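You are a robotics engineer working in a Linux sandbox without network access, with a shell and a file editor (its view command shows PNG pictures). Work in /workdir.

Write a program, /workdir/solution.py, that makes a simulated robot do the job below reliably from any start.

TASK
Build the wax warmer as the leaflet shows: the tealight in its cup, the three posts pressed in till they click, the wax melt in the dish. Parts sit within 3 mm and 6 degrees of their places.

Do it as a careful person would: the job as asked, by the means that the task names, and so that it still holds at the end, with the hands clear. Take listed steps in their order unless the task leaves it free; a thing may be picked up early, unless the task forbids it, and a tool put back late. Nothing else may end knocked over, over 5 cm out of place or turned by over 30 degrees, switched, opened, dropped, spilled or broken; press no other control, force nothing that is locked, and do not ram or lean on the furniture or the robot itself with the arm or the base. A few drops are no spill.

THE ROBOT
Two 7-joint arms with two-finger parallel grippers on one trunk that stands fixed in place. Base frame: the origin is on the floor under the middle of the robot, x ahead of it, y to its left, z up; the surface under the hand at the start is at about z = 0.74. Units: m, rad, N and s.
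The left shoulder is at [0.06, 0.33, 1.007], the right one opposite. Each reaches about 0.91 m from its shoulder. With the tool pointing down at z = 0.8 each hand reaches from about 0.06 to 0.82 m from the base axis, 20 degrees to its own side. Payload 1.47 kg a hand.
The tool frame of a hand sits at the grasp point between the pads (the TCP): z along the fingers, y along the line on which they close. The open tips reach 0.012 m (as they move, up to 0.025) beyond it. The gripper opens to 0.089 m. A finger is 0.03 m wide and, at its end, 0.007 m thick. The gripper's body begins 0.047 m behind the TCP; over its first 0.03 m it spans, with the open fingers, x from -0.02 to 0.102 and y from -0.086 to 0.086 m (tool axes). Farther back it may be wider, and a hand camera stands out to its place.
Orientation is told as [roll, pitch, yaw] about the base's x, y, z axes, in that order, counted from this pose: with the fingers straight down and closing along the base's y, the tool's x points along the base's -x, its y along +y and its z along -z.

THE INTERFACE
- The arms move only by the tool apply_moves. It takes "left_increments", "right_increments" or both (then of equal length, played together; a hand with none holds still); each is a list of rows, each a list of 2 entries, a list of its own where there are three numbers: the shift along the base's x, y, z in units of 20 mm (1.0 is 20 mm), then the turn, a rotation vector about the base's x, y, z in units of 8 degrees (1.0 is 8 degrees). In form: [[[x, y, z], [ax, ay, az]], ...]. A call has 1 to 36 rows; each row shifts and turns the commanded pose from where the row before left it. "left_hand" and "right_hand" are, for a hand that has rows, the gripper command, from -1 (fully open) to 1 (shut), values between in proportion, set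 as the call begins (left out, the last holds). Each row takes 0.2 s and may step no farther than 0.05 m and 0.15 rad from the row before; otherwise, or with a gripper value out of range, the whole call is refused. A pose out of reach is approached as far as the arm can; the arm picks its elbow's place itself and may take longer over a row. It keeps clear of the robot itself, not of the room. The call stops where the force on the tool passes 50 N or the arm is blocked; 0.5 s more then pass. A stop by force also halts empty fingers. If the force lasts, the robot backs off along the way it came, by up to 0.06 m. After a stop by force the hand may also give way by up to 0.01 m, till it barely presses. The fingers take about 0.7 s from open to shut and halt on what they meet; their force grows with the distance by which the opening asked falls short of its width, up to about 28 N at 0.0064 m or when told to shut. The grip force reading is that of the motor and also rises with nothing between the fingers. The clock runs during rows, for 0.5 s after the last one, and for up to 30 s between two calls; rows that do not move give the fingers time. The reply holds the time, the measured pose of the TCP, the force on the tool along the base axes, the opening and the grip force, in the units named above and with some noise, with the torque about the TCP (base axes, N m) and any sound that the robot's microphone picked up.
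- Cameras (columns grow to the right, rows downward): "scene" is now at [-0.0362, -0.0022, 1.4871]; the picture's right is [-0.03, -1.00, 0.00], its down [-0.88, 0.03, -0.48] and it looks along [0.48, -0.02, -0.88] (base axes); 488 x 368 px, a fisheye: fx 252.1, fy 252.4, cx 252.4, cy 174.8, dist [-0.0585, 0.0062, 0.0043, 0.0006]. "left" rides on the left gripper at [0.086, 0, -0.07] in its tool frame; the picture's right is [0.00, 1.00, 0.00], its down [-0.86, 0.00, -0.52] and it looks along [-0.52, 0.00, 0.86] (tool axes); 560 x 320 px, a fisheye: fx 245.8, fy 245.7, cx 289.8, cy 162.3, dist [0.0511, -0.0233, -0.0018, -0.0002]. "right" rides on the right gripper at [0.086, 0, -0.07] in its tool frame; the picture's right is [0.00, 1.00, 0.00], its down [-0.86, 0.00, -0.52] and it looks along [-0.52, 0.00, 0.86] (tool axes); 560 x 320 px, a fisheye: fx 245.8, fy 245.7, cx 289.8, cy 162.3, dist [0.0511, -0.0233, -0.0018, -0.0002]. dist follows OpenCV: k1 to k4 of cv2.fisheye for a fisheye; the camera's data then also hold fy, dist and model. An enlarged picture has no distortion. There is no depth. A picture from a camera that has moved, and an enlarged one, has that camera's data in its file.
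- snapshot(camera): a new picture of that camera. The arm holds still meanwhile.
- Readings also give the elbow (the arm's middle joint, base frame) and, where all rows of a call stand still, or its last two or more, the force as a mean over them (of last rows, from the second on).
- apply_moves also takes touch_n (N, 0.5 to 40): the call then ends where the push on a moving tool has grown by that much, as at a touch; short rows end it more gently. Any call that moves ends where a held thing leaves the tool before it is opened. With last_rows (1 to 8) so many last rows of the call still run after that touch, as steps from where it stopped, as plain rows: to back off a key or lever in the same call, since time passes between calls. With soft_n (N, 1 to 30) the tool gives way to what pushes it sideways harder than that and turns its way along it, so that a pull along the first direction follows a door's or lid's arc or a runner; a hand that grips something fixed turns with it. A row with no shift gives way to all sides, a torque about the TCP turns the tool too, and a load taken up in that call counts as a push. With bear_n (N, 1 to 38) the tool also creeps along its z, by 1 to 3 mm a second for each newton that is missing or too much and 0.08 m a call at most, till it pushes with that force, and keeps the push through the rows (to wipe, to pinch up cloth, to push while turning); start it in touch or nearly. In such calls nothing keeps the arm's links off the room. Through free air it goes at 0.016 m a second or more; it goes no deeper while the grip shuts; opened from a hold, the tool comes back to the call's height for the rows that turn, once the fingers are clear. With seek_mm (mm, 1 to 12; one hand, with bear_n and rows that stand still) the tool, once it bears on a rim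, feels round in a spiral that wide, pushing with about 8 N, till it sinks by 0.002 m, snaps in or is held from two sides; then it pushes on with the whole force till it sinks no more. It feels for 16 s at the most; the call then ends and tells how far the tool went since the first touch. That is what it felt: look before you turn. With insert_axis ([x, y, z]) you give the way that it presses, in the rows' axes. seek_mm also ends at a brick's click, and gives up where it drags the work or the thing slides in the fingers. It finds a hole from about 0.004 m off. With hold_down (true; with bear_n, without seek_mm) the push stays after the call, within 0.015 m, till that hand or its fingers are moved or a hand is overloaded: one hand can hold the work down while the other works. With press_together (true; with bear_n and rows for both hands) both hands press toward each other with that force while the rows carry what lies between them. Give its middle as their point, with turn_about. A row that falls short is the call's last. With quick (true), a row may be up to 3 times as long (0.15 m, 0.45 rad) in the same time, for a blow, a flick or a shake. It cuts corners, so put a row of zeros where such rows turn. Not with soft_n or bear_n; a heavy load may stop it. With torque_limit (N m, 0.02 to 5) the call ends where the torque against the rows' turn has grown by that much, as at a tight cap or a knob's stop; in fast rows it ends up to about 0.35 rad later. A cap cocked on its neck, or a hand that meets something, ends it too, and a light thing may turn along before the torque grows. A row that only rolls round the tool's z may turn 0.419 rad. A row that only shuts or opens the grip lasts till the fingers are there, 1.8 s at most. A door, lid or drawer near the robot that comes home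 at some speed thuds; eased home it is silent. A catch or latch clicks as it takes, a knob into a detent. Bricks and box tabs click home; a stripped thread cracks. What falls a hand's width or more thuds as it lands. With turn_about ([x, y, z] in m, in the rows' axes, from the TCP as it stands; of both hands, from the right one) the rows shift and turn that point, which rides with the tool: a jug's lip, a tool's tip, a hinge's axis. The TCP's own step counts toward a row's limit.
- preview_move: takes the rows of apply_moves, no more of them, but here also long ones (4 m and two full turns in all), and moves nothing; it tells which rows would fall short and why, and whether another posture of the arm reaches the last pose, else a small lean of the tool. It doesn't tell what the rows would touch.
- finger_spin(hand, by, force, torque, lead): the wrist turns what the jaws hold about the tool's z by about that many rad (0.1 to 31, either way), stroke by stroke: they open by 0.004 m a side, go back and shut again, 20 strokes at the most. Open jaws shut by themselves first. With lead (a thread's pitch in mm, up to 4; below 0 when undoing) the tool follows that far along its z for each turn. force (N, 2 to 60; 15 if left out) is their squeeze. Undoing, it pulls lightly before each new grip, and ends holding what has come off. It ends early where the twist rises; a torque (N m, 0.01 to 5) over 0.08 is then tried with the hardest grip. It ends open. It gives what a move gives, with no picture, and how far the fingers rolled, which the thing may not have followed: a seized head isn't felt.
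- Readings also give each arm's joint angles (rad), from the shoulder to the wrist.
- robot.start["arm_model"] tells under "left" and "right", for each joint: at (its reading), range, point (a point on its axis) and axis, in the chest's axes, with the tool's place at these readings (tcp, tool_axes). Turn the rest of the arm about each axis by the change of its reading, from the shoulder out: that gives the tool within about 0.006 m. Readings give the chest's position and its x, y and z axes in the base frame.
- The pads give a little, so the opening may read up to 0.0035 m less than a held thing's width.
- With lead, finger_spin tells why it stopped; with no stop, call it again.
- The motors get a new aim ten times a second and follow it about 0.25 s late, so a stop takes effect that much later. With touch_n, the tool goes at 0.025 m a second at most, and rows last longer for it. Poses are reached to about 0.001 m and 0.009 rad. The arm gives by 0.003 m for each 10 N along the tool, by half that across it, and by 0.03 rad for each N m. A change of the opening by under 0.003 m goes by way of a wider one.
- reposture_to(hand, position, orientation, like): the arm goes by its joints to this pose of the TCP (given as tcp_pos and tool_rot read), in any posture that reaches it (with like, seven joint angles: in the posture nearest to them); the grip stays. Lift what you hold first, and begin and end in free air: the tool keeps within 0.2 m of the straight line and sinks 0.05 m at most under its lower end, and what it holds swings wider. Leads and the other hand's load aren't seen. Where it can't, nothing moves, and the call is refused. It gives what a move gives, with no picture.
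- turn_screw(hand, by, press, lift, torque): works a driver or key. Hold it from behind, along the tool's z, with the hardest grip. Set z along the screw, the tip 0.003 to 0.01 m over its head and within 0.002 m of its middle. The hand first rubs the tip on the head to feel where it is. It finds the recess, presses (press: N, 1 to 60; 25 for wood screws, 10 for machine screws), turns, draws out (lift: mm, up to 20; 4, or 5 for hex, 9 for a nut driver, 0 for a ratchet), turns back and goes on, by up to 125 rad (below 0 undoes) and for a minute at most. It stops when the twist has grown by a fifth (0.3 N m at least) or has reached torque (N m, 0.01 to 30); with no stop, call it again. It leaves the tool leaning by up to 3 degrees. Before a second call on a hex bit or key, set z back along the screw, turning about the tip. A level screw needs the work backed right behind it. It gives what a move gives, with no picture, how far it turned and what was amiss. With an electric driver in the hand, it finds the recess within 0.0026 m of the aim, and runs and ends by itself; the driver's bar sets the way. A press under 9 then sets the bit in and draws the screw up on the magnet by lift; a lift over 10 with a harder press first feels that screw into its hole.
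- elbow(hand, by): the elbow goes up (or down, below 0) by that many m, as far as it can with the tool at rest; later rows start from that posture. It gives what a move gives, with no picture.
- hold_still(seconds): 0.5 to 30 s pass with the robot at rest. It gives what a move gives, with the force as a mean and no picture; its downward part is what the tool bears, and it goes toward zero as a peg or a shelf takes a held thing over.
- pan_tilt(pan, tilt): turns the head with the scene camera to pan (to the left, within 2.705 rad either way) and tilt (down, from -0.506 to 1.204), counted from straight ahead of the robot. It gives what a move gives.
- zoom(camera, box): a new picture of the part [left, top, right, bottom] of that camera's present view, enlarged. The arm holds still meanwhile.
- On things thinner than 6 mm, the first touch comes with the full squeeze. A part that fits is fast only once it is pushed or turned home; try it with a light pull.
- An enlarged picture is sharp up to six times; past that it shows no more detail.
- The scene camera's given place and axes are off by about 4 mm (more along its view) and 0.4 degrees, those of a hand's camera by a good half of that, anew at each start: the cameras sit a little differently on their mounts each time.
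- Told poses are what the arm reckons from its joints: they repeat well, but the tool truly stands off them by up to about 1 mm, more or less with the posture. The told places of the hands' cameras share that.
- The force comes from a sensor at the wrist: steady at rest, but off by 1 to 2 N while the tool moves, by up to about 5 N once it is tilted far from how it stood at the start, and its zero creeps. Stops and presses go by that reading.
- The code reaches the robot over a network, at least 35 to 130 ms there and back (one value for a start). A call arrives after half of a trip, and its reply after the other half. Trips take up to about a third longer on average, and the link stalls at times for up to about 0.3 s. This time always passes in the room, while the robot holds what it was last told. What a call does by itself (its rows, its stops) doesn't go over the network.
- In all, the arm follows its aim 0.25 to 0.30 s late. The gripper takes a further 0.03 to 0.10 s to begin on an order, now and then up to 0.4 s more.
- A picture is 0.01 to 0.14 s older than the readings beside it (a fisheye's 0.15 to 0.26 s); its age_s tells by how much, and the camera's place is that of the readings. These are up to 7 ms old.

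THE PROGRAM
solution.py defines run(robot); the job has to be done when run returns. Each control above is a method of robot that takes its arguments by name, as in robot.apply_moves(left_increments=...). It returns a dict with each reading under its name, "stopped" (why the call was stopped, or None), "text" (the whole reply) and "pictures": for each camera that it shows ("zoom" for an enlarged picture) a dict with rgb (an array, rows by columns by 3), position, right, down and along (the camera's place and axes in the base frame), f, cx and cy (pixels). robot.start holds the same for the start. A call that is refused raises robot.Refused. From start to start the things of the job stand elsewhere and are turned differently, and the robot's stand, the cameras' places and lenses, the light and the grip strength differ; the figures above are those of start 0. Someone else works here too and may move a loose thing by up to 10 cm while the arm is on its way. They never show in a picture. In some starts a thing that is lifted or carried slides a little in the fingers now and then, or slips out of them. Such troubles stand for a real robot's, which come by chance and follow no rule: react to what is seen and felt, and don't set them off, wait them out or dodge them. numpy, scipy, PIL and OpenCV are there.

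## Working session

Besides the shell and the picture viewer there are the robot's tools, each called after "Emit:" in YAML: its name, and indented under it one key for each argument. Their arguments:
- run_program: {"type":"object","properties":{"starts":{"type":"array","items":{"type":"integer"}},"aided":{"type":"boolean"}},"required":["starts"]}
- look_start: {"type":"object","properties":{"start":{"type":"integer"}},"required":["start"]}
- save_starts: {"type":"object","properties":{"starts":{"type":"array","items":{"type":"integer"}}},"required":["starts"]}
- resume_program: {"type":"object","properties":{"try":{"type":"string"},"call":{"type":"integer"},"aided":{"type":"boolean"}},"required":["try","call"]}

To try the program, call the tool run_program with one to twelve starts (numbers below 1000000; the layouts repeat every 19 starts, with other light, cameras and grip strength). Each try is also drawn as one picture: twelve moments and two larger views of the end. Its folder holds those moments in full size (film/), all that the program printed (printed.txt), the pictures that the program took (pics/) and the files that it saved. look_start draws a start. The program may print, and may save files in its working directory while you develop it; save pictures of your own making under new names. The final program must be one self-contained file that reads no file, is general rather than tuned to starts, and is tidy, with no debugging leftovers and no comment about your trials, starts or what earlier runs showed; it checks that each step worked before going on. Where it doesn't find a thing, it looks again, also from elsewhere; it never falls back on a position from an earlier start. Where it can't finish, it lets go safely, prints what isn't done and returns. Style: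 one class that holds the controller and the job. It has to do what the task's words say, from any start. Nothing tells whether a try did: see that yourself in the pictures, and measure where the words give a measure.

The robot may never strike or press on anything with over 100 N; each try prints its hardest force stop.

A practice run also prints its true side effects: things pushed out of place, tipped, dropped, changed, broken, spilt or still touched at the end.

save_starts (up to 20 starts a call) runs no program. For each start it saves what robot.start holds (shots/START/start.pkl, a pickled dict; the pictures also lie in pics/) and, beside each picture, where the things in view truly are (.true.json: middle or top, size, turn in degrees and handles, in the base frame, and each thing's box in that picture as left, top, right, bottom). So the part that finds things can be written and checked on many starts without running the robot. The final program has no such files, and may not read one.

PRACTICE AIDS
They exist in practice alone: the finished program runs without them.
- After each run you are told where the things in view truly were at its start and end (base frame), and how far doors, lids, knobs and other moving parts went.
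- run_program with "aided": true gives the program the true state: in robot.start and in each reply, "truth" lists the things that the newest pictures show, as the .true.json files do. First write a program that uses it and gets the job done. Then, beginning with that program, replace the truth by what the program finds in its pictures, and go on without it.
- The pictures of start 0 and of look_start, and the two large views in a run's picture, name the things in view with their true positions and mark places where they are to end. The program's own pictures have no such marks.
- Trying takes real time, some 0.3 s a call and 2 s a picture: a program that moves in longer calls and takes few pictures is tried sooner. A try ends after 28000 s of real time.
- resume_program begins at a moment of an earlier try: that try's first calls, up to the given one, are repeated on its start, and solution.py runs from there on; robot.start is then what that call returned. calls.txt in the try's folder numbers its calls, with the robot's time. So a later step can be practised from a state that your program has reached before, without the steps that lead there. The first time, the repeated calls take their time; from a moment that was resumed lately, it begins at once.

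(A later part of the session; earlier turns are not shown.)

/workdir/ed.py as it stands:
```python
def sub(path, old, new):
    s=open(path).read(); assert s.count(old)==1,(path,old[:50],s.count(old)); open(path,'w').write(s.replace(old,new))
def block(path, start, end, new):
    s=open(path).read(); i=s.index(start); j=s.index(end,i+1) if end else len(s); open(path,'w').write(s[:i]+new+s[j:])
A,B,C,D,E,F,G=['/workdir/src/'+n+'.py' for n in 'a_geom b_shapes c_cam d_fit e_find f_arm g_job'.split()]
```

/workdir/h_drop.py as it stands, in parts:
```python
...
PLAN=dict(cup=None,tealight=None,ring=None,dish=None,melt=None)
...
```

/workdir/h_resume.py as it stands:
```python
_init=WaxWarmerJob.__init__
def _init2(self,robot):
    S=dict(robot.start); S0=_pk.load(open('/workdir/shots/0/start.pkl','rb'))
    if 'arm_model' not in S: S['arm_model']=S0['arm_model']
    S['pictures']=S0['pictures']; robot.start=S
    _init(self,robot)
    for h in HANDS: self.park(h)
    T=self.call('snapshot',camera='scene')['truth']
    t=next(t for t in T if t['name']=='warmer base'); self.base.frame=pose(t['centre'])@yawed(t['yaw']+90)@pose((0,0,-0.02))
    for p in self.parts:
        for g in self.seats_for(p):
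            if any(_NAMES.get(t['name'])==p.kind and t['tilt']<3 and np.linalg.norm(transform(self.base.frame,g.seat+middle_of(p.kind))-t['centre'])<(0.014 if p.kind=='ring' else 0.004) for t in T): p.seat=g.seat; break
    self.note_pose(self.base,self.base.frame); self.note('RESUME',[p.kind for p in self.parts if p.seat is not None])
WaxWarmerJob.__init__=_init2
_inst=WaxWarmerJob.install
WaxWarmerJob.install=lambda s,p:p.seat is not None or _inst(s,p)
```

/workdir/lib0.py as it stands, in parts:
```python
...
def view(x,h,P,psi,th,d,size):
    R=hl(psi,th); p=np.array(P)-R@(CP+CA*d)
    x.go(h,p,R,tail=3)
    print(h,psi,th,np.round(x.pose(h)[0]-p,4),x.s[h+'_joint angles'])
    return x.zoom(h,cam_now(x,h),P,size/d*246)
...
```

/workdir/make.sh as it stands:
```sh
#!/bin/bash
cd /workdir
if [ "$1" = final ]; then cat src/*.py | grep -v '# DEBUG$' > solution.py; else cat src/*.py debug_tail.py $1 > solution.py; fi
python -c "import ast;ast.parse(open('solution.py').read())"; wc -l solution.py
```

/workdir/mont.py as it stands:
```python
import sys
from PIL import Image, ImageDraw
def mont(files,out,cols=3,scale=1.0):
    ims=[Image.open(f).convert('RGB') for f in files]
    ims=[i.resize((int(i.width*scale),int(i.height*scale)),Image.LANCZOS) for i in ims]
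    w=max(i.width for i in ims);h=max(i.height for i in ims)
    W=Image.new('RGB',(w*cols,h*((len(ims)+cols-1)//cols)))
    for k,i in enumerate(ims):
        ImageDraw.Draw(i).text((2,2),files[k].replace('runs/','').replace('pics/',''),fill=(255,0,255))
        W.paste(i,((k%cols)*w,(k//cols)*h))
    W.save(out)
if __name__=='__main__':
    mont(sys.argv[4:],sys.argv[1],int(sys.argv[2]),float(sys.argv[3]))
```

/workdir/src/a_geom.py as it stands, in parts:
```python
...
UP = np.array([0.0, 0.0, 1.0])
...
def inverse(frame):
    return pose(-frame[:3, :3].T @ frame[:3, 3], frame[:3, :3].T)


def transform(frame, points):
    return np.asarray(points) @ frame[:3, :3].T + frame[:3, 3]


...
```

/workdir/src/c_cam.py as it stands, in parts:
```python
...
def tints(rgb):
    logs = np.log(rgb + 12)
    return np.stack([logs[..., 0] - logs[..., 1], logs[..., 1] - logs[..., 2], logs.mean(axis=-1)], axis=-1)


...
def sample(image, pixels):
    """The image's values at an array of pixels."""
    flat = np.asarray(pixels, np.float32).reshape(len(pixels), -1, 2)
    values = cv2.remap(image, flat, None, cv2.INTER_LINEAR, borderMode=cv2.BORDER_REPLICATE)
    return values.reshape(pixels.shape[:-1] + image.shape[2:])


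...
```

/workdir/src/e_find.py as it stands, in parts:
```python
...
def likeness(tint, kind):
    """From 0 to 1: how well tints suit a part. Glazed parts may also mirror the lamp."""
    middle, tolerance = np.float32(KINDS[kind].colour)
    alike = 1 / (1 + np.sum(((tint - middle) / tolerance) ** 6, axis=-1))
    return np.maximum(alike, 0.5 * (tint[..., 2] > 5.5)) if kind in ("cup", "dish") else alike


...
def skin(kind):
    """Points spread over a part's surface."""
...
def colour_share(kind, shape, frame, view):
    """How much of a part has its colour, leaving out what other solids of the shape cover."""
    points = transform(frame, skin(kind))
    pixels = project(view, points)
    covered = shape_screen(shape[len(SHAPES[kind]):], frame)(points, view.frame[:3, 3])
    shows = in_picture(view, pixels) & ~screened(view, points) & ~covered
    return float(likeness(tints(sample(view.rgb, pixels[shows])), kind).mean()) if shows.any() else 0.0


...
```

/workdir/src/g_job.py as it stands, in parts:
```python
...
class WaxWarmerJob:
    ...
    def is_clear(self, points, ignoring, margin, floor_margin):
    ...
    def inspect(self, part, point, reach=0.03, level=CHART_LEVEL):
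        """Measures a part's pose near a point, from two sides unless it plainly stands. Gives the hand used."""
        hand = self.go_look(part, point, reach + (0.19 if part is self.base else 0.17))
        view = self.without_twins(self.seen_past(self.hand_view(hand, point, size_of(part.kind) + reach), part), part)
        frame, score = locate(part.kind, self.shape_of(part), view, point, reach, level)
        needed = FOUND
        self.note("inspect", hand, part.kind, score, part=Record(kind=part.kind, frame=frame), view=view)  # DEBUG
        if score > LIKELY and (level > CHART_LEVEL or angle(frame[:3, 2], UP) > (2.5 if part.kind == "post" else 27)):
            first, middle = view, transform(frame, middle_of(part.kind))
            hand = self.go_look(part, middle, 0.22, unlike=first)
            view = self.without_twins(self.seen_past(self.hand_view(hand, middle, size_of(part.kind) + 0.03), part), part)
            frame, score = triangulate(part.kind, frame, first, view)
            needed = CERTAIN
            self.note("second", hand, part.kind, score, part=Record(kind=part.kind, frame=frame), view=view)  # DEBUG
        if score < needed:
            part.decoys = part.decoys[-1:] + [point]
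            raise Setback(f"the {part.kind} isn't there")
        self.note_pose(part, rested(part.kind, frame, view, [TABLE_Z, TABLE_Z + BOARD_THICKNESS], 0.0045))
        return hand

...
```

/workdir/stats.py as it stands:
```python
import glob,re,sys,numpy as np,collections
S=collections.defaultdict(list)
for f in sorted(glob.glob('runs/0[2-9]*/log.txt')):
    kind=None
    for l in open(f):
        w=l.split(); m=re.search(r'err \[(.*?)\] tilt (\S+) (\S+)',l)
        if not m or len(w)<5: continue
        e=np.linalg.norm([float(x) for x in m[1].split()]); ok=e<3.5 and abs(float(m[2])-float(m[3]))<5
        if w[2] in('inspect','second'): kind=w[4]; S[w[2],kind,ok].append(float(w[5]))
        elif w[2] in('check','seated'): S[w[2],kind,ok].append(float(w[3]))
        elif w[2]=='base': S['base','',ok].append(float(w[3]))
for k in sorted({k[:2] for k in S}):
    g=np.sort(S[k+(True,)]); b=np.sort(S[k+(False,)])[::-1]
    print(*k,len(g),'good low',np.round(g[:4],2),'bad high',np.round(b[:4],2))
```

Emit:
run_program:
  starts: [83,86]
  aided: true

```text
start 83: the program ran to its end; ended at 900 s after 378 calls; force stops 0; side effects: none; picture: runs/028_start83/film.png
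truly, at the start (base frame, m): warmer base middle [0.572, 0.077, 0.76], turned -97.0 degrees; amber candle cup middle [0.557, -0.094, 0.756], turned -76.0 degrees; white tealight middle [0.528, -0.224, 0.761], turned 46.0 degrees; three-armed ring middle [0.385, 0.19, 0.745], turned 77.0 degrees; melt dish middle [0.396, -0.051, 0.752], turned 149.0 degrees; flower wax melt middle [0.439, -0.132, 0.749], turned 44.0 degrees; brass post middle [0.637, 0.365, 0.794], turned 90.0 degrees; brass post middle [0.637, 0.305, 0.794], turned 90.0 degrees; brass post middle [0.637, 0.245, 0.794], turned 90.0 degrees; dish board middle [0.575, -0.135, 0.744], turned -90.0 degrees; post board middle [0.575, 0.305, 0.754], turned -90.0 degrees
truly, at the end (base frame, m): warmer base middle [0.57, 0.078, 0.76], turned -94.0 degrees; amber candle cup middle [0.557, -0.094, 0.756], turned -76.0 degrees; white tealight middle [0.338, 0.085, 0.759], turned 90.0 degrees; three-armed ring middle [0.385, 0.19, 0.745], turned 77.0 degrees; melt dish middle [0.419, -0.281, 0.752], turned 117.0 degrees; flower wax melt middle [0.38, -0.121, 0.749], turned -91.0 degrees; brass post middle [0.637, 0.365, 0.794], turned 90.0 degrees; brass post middle [0.637, 0.305, 0.794], turned 90.0 degrees; brass post middle [0.637, 0.245, 0.794], turned 90.0 degrees; folded teal t-shirt middle [0.629, -0.479, 0.769], turned -89.0 degrees; folded teal t-shirt middle [0.646, -0.474, 0.749], turned -91.0 degrees; post board middle [0.575, 0.305, 0.754], turned -90.0 degrees; teal t-shirt middle [0.573, 0.634, 0.79], its own corners (two of the hem, then the upper outer ends) [[0.672, 0.591, 0.746], [0.64, 0.61, 0.745], [0.67, 0.674, 0.775], [0.67, 0.659, 0.748]], the middle of its top edge [0.514, 0.656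, 0.822], 12% lying open; washing basket middle [0.57, 0.64, 0.782], turned -90.0 degrees; dish board middle [0.575, -0.135, 0.744], turned -90.0 degrees

start 86: the program ran to its end; ended at 1651 s after 716 calls; force stops 0; side effects: none; picture: runs/028_start86/film.png
truly, at the start (base frame, m): warmer base middle [0.702, -0.071, 0.76], turned -17.0 degrees; amber candle cup middle [0.523, -0.046, 0.747], turned -129.0 degrees; white tealight middle [0.629, -0.302, 0.761], turned 71.0 degrees; three-armed ring middle [0.593, 0.167, 0.754], turned 178.0 degrees; melt dish middle [0.761, -0.362, 0.761], turned -80.0 degrees; flower wax melt middle [0.673, -0.417, 0.749], turned -88.0 degrees; brass post middle [0.737, 0.215, 0.794], turned 90.0 degrees; brass post middle [0.737, 0.155, 0.794], turned 90.0 degrees; brass post middle [0.737, 0.095, 0.794], turned 90.0 degrees; dish board middle [0.675, -0.285, 0.744], turned -90.0 degrees; post board middle [0.675, 0.155, 0.754], turned -90.0 degrees
truly, at the end (base frame, m): warmer base middle [0.679, -0.065, 0.76], turned -19.0 degrees; amber candle cup middle [0.523, -0.046, 0.747], turned -129.0 degrees; white tealight middle [0.494, 0.076, 0.759], turned -90.0 degrees; three-armed ring middle [0.593, 0.167, 0.754], turned 178.0 degrees; melt dish middle [0.499, 0.08, 0.789], turned -34.0 degrees; flower wax melt middle [0.479, 0.013, 0.749], turned 8.0 degrees; brass post middle [0.737, 0.215, 0.794], turned 90.0 degrees; brass post middle [0.737, 0.155, 0.794], turned 90.0 degrees; brass post middle [0.737, 0.095, 0.794], turned 90.0 degrees; teal t-shirt middle [0.673, 0.484, 0.79], its own corners (two of the hem, then the upper outer ends) [[0.772, 0.441, 0.746], [0.74, 0.46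, 0.745], [0.77, 0.524, 0.775], [0.77, 0.509, 0.748]], the middle of its top edge [0.614, 0.506, 0.822], 12% lying open; washing basket middle [0.67, 0.49, 0.782], turned -90.0 degrees; dish board middle [0.675, -0.285, 0.744], turned -90.0 degrees; folded teal t-shirt middle [0.729, -0.629, 0.769], turned -89.0 degrees
```

```bash
cd /workdir; ./brief.sh runs/028_* | cut -d' ' -f2- | cut -c1-110 | awk '/^runs/{n=0} n++<60'
```

```text
runs/028_start83 792s c378
c25 plan right True 1 6.7 lean 41 39 cost 0.0
c45 STATE tealight [([0.338, 0.085, 0.759], 90)]
c51 inspect left tealight 0.21 | err [ 0.9 -0.6 1.5] tilt 86.6 90 v006
c57 spot tealight 0.33 | err [ 0.4 0.3 -0.4] tilt 90.0 90
c59 spot tealight 0.33 | err [ 0.4 0.3 -0.4] tilt 90.0 90
c61 spot tealight 0.43 | err [229.9 -6.5 1. ] tilt 34.1 90
c63 inspect left tealight 0.46 | err [240.3 -0.9 -2.2] tilt 160.5 90 v007
c65 second left tealight 0.61 | err [245.7 -1.6 -0.6] tilt 35.0 90 v008
c68 press [-0.037 -0.026 0. ] 45 [-0.1, -0.3, -0.2]
c73 STATE tealight [([0.338, 0.085, 0.759], 90)]
c75 inspect left tealight 0.41 | err [245.8 -13.4 32.7] tilt 24.4 90 v009
c77 second left tealight 0.37 | err [236.8 -4.8 15. ] tilt 159.3 90 v010
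c85 inspect left tealight 0.22 | err [ 0.7 -0.9 1.9] tilt 86.4 90 v011
c91 spot tealight 0.33 | err [ 0. 0.3 -0.4] tilt 90.0 90
c93 spot tealight 0.42 | err [ 219.9 -178.9 3.5] tilt 5.1 90
c97 inspect right tealight 0.14 | err [ 218.9 -179.3 4.7] tilt 27.7 90 v012
c101 spot tealight 0.41 | err [225. -5.4 -1.3] tilt 22.0 90
c103 inspect left tealight 0.47 | err [232.7 -18.8 4.6] tilt 26.2 90 v013
c106 press [0.012 0.043 0. ] 0 [-0.4, 0.7, 0.7]
c111 STATE tealight [([0.338, 0.085, 0.759], 90)]
c111 NOW RECOVER
c113 inspect left tealight 0.41 | err [243.5 -17.3 32.4] tilt 24.5 90 v014
c115 second left tealight 0.42 | err [230.3 -5.6 11.4] tilt 152.8 90 v015
c118 press [0.009 0.044 0. ] 0 [-0.1, 0.1, 0.3]
c123 STATE tealight [([0.338, 0.085, 0.759], 90)]
c125 inspect left tealight 0.41 | err [243.1 -15.9 31.7] tilt 23.4 90 v016
c127 second left tealight 0.39 | err [227.9 -4.8 7. ] tilt 153.7 90 v017
c135 inspect left tealight 0.21 | err [ 0.8 -0.7 1.7] tilt 86.4 90 v018
c141 spot tealight 0.33 | err [ 5.3 -0.2 2.1] tilt 40.6 90
c143 spot tealight 0.5 | err [223.8 -26.8 -1.3] tilt 21.8 90
c145 inspect left tealight 0.4 | err [236.9 -1.1 -3. ] tilt 162.4 90 v019
c147 second left tealight 0.69 | err [241.5 -1.4 -5.6] tilt 156.3 90 v020
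c150 press [0.038 0.025 0. ] 0 [-0.3, 0.2, -0.2]
c155 STATE tealight [([0.338, 0.085, 0.759], 90)]
c157 inspect left tealight 0.42 | err [244.1 -15.6 32.7] tilt 24.3 90 v021
c159 second left tealight 0.43 | err [233.3 -2.2 17.3] tilt 152.7 90 v022
c159 plan left False 18 22.4 lean 31 37 cost 8.0
c161 check 0.17 | err [238.1 -2.9 17.2] tilt 152.7 90 v023
c163 SETBACK the tealight has moved
c166 STATE tealight [([0.338, 0.085, 0.759], 90)]
c168 inspect left tealight 0.41 | err [244. -16.3 32.9] tilt 23.7 90 v024
c170 second left tealight 0.44 | err [233.4 -2.1 17.8] tilt 153.1 90 v025
c170 plan right True 1 14.5 lean 24 27 cost 8.0
c174 check 0.28 | err [234.2 -6. 17.8] tilt 153.2 90 v026
c178 SETBACK the tealight isn't between the fingers
c181 STATE tealight [([0.338, 0.085, 0.759], 90)]
c187 plan left True 25 5.1 lean 30 30 cost 0.0
c207 STATE dish [([0.419, -0.281, 0.752], 0)]
c225 held 0.63 1.12 0,0,0 [-0.4 -0.5 -4.9] | err [-0.3 -0.9 -1.1] tilt 0.1 0 v033
c233 STATE dish [([0.42, 0.001, 0.752], 0)]
c233 NOW RECOVER
c259 STATE dish [([0.419, -0.281, 0.752], 0)]
c265 plan right True 3 11.4 lean 50 29 cost 0.0
c277 held 0.85 1.18 0,0,4 [ 1.1 0.1 -1.3] | err [-0.3 -0.4 -0.3] tilt 75.0 79 yaw -11.6 v041
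c285 STATE melt [([0.418, 0.0, 0.757], 90)]
c291 inspect left melt 0.34 | err [ 3.9 -0.6 3.7] tilt 29.3 90 yaw 21.0 v043
c293 second left melt 0.21 | err [ 0.4 -2.8 -2. ] tilt 49.2 90 yaw -20.1 v044
c303 second left melt 0.49 | err [ 0.5 -0.3 0.8] tilt 91.4 90 yaw 5.3 v046
c303 plan right False 1 11.5 lean 20 32 cost 4.0
runs/028_start86 1552s c716
c25 plan right True 1 7.5 lean 40 39 cost 0.0
c45 STATE tealight [([0.496, 0.077, 0.759], 90)]
c49 spot tealight 0.35 | err [ 5.1 3.8 -0.4] tilt 90.0 90
c51 inspect right tealight 0.16 | err [9.2 1.8 2.9] tilt 28.2 90 v006
c57 spot tealight 0.37 | err [-262.5 512.9 -0.9] tilt 23.8 90
c59 inspect left tealight 0.09236433540124542 | err [-251.4 473.3 4. ] tilt 21.2 90 v007
c65 spot tealight 0.33 | err [-262.5 512.9 -0.9] tilt 23.8 90
c67 spot tealight 0.46 | err [ 166.6 -132.4 -0.5] tilt 25.6 90
c69 inspect right tealight 0.3 | err [ 211.2 -141.2 0.8] tilt 11.0 90 v008
c71 spot tealight 0.38 | err [-223.3 -361.9 1.7] tilt 39.8 90
c73 inspect right tealight 0.08858753587070946 | err [-239.7 -388.6 6.9] tilt 16.5 90 v009
c77 spot tealight 0.35 | err [ 0.7 -0.9 -0.4] tilt 90.0 90
c81 inspect right tealight 0.15 | err [8.9 1.6 2.5] tilt 26.0 90 v010
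c83 spot tealight 0.41 | err [ 211.1 -150.6 -1.1] tilt 22.7 90
c85 inspect right tealight 0.46 | err [ 212.8 -140. -4.5] tilt 170.1 90 v011
c89 spot tealight 0.63 | err [ 208.8 -208.2 0.4] tilt 30.5 90
c93 inspect right tealight 0.22 | err [ 190. -188.8 5.5] tilt 98.4 90 v012
c95 spot tealight 0.4 | err [-203.7 -666.5 -3.8] tilt 144.9 90
c97 inspect right tealight 0.0760112236889475 | err [-224.7 -630.5 -4.4] tilt 21.1 90 v013
c99 spot tealight 0.65 | err [341.7 -47.3 -0.6] tilt 149.9 90
c101 inspect right tealight 0.16 | err [343.8 -44.7 2.2] tilt 11.0 90 v014
c105 spot tealight 0.43 | err [ 54.6 314.7 0.8] tilt 83.4 90
c107 inspect left tealight 0.13 | err [ 94.7 315.7 3.5] tilt 23.8 90 v015
c110 spot tealight 0.36 | err [212.8 285.1 2. ] tilt 102.4 90
c112 inspect left tealight 0.37 | err [201.6 296.6 6.8] tilt 57.6 90 v016
c115 second left tealight 0.07267639247545685 | err [197.8 283. 25.6] tilt 118.2 90 v017
c119 spot tealight 0.33 | err [212.8 285.1 2. ] tilt 102.4 90
c121 spot tealight 0.33 | err [212.8 285.1 2. ] tilt 102.4 90
c121 SETBACK the tealight is nowhere to be seen
c124 STATE tealight [([0.496, 0.077, 0.759], 90)]
c128 spot tealight 0.35 | err [ 5.1 3.8 -0.4] tilt 90.0 90
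c130 inspect right tealight 0.16 | err [9. 1.7 2.4] tilt 28.3 90 v018
c136 spot tealight 0.33 | err [ 5.1 3.8 -0.4] tilt 90.0 90
c138 spot tealight 0.36 | err [ 64.1 300.1 3.1] tilt 56.6 90
c140 inspect left tealight 0.2 | err [ 20. 287.5 8.5] tilt 52.8 90 v019
c142 spot tealight 0.36 | err [214.8 285.5 1.6] tilt 102.6 90
c144 inspect left tealight 0.37 | err [210.5 296.9 7. ] tilt 57.2 90 v020
c146 second left tealight 0.039059505101243515 | err [214.3 277.3 28.7] tilt 83.5 90 v021
c148 spot tealight 0.33 | err [214.8 285.5 1.6] tilt 102.6 90
c150 spot tealight 0.33 | err [214.8 285.5 1.6] tilt 102.6 90
c152 spot tealight 0.33 | err [214.8 285.5 1.6] tilt 102.6 90
c156 spot tealight 0.41 | err [ 211.5 -151.1 -0.9] tilt 23.3 90
c158 inspect right tealight 0.52 | err [ 195. -145.2 -2.1] tilt 156.9 90 v022
c160 second right tealight 0.38 | err [ 195.3 -145.6 -8.6] tilt 148.5 90 v023
c162 spot tealight 0.6 | err [ 167.1 -127.4 2.6] tilt 49.0 90
c164 inspect right tealight 0.31 | err [ 198.1 -142.5 -1.6] tilt 155.5 90 v024
c166 second right tealight 0.68 | err [ 193.5 -144.1 -4.6] tilt 152.3 90 v025
c170 press [-0.042 0.017 0. ] 15 [0.0, -0.1, 0.5]
c175 STATE tealight [([0.496, 0.077, 0.759], 90)]
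c175 NOW RECOVER
c177 inspect right tealight 0.47 | err [ 186.3 -158.8 36.4] tilt 24.8 90 v026
c179 second right tealight 0.42 | err [ 198.8 -145.7 19.8] tilt 25.6 90 v027
c195 spot tealight 0.34 | err [ 201.6 -102.1 -0.1] tilt 28.3 90
c197 inspect right tealight 0.32 | err [ 189.8 -139.7 1.8] tilt 11.8 90 v028
c199 spot tealight 0.5 | err [ 190.2 -130.8 -1.5] tilt 21.0 90
c201 inspect right tealight 0.55 | err [ 200.3 -150.3 2.7] tilt 20.8 90 v029
c205 press [-0.036 0.026 0. ] 0 [-0.6, -0.3, 0.6]
c210 STATE tealight [([0.496, 0.077, 0.759], 90)]
c212 inspect right tealight 0.46 | err [ 176.2 -150.3 31.7] tilt 21.8 90 v030
```

```bash
cd /workdir && python mont.py pics/m.png 4 0.5 runs/028_start83/v0{06,43,44,46}* runs/028_start86/v0{06,10}* runs/028_start83/v00[78]*; for s in 83 86; do grep "STATE melt\|STATE dish\|RECOV" runs/028_start$s/log.txt | cut -d' ' -f2,4- | tr '\n' ';' | cut -c1-900; echo; done
```

```text
c111 RECOVER;c207 dish [([0.419, -0.281, 0.752], 0)];c233 dish [([0.42, 0.001, 0.752], 0)];c233 RECOVER;c259 dish [([0.419, -0.281, 0.752], 0)];c285 melt [([0.418, 0.0, 0.757], 90)];c325 melt [([0.37, -0.12, 0.749], 0)];c351 melt [([0.419, -0.001, 0.749], 0)];c351 RECOVER;c377 melt [([0.38, -0.121, 0.749], 0)];

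c175 RECOVER;c333 dish [([0.499, 0.08, 0.789], 0)];c396 dish [([0.499, 0.08, 0.789], 0)];c396 RECOVER;c458 dish [([0.499, 0.08, 0.789], 0)];c484 melt [([0.499, -0.163, 0.757], 90)];c518 melt [([0.406, 0.0, 0.749], 180)];c518 RECOVER;c532 melt [([0.482, 0.017, 0.749], 180)];c593 melt [([0.481, 0.015, 0.749], 180)];c654 melt [([0.48, 0.014, 0.749], 180)];c715 melt [([0.479, 0.013, 0.749], 180)];
```

View /workdir/pics/m.png

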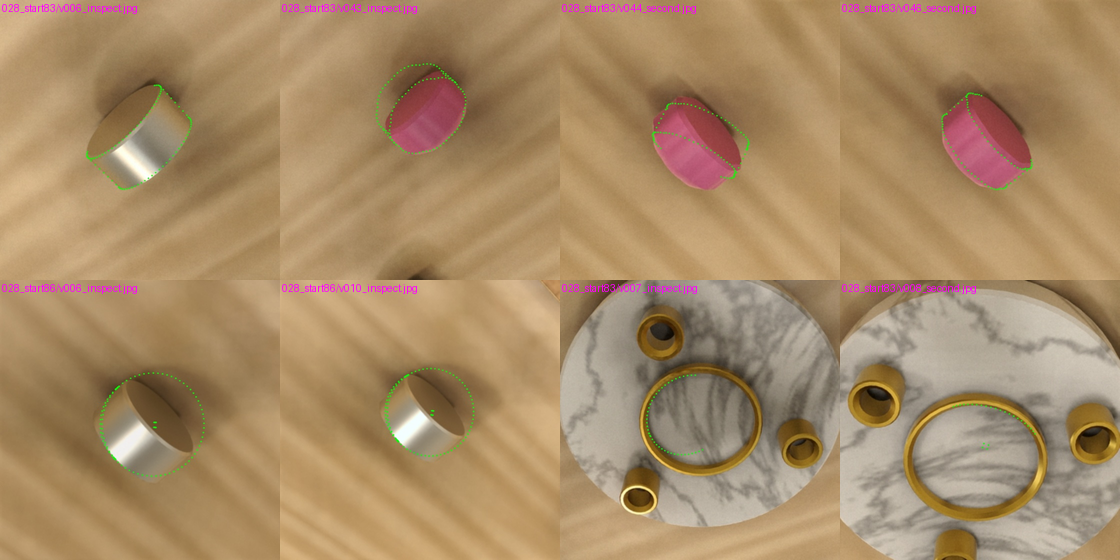

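```bash
cd /workdir && grep -v " side \|sidebase\|spot [td]" runs/028_start86/log.txt | awk '/c518 NOW/{f=1} f' | cut -d' ' -f2- | sed 's/  */ /g' | cut -c1-100 | head -16; python mont.py pics/m.png 4 0.5 $(for v in $(grep -v " side " runs/028_start86/log.txt | awk '/c518 NOW/{f=1} f' | grep -o "v[0-9]*$" | head -4); do ls runs/028_start86/$v*; done)
```

```text
c518 NOW RECOVER
c522 spot melt 0.74 | err [-1.4 3.3 0.3] tilt 0.4 180 yaw 2.5
c524 inspect right melt 0.72 | err [0.3 0.2 4.2] tilt 0.4 180 yaw -0.3 v070
c524 plan right True 1 0.7 lean 0 0 cost 0.0
c527 check 0.00865012360217557 | err [-74.8 -19.3 0.3] tilt 0.4 180 yaw 0.7 v071
c529 SETBACK the melt has moved
c532 STATE melt [([0.482, 0.017, 0.749], 180)]
c536 spot melt 0.73 | err [-0.2 2.8 0.3] tilt 0.7 180 yaw -7.8
c538 inspect right melt 0.7 | err [ 0.1 -0. 3.8] tilt 0.4 180 yaw 0.3 v072
c538 plan right True 1 0.7 lean 0 0 cost 0.0
c541 check 0.41 | err [-1.4 -1.9 0.5] tilt 0.9 180 yaw 0.4 v073
c543 grip 0.034 27.8 [0.3 0.3 0.2] [-0.5, -0.1, 0.6]
c550 held 0.67 1.31 0,0,0 [1. 0.1 2.7] | err [-0. -0.1 3.5] tilt 0.3 179 yaw 0.3 v074
c552 down False gap 0.0 short 3.2 [-0.6, -0.2, 0.9]
c556 held 0.68 1.33 0,0,0 [0.2 0.1 0.1] | err [-0.5 0.5 2.7] tilt 0.6 179 yaw 0.5 v076
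c558 down False gap 0.0 short 3.0 [-0.6, -0.3, 0.9]
```

View /workdir/pics/m.png

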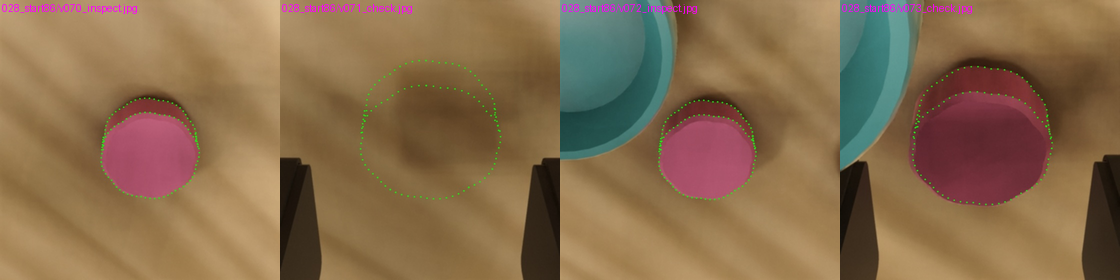

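```bash
cd /workdir && python - <<'E'
from ed import *
sub(G,'''        if score < needed:
''','''        if score < needed or not self.is_clear(transform(frame, skin(part.kind)) + 0.007 * UP, part, -0.003, -1):
''')
sub(E,'''    return float(likeness(tints(sample(view.rgb, pixels[shows])), kind).mean()) if shows.any() else 0.0
''','''    share = float(likeness(tints(sample(view.rgb, pixels[shows])), kind).mean()) if shows.any() else 0.0
    only_tin_shows = kind == "tealight" and transform(inverse(frame), view.frame[:3, 3])[2] < 0.05
    return max(share, 0.3) if only_tin_shows else share
''')
E
./make.sh
```

```text
1529 solution.py
```

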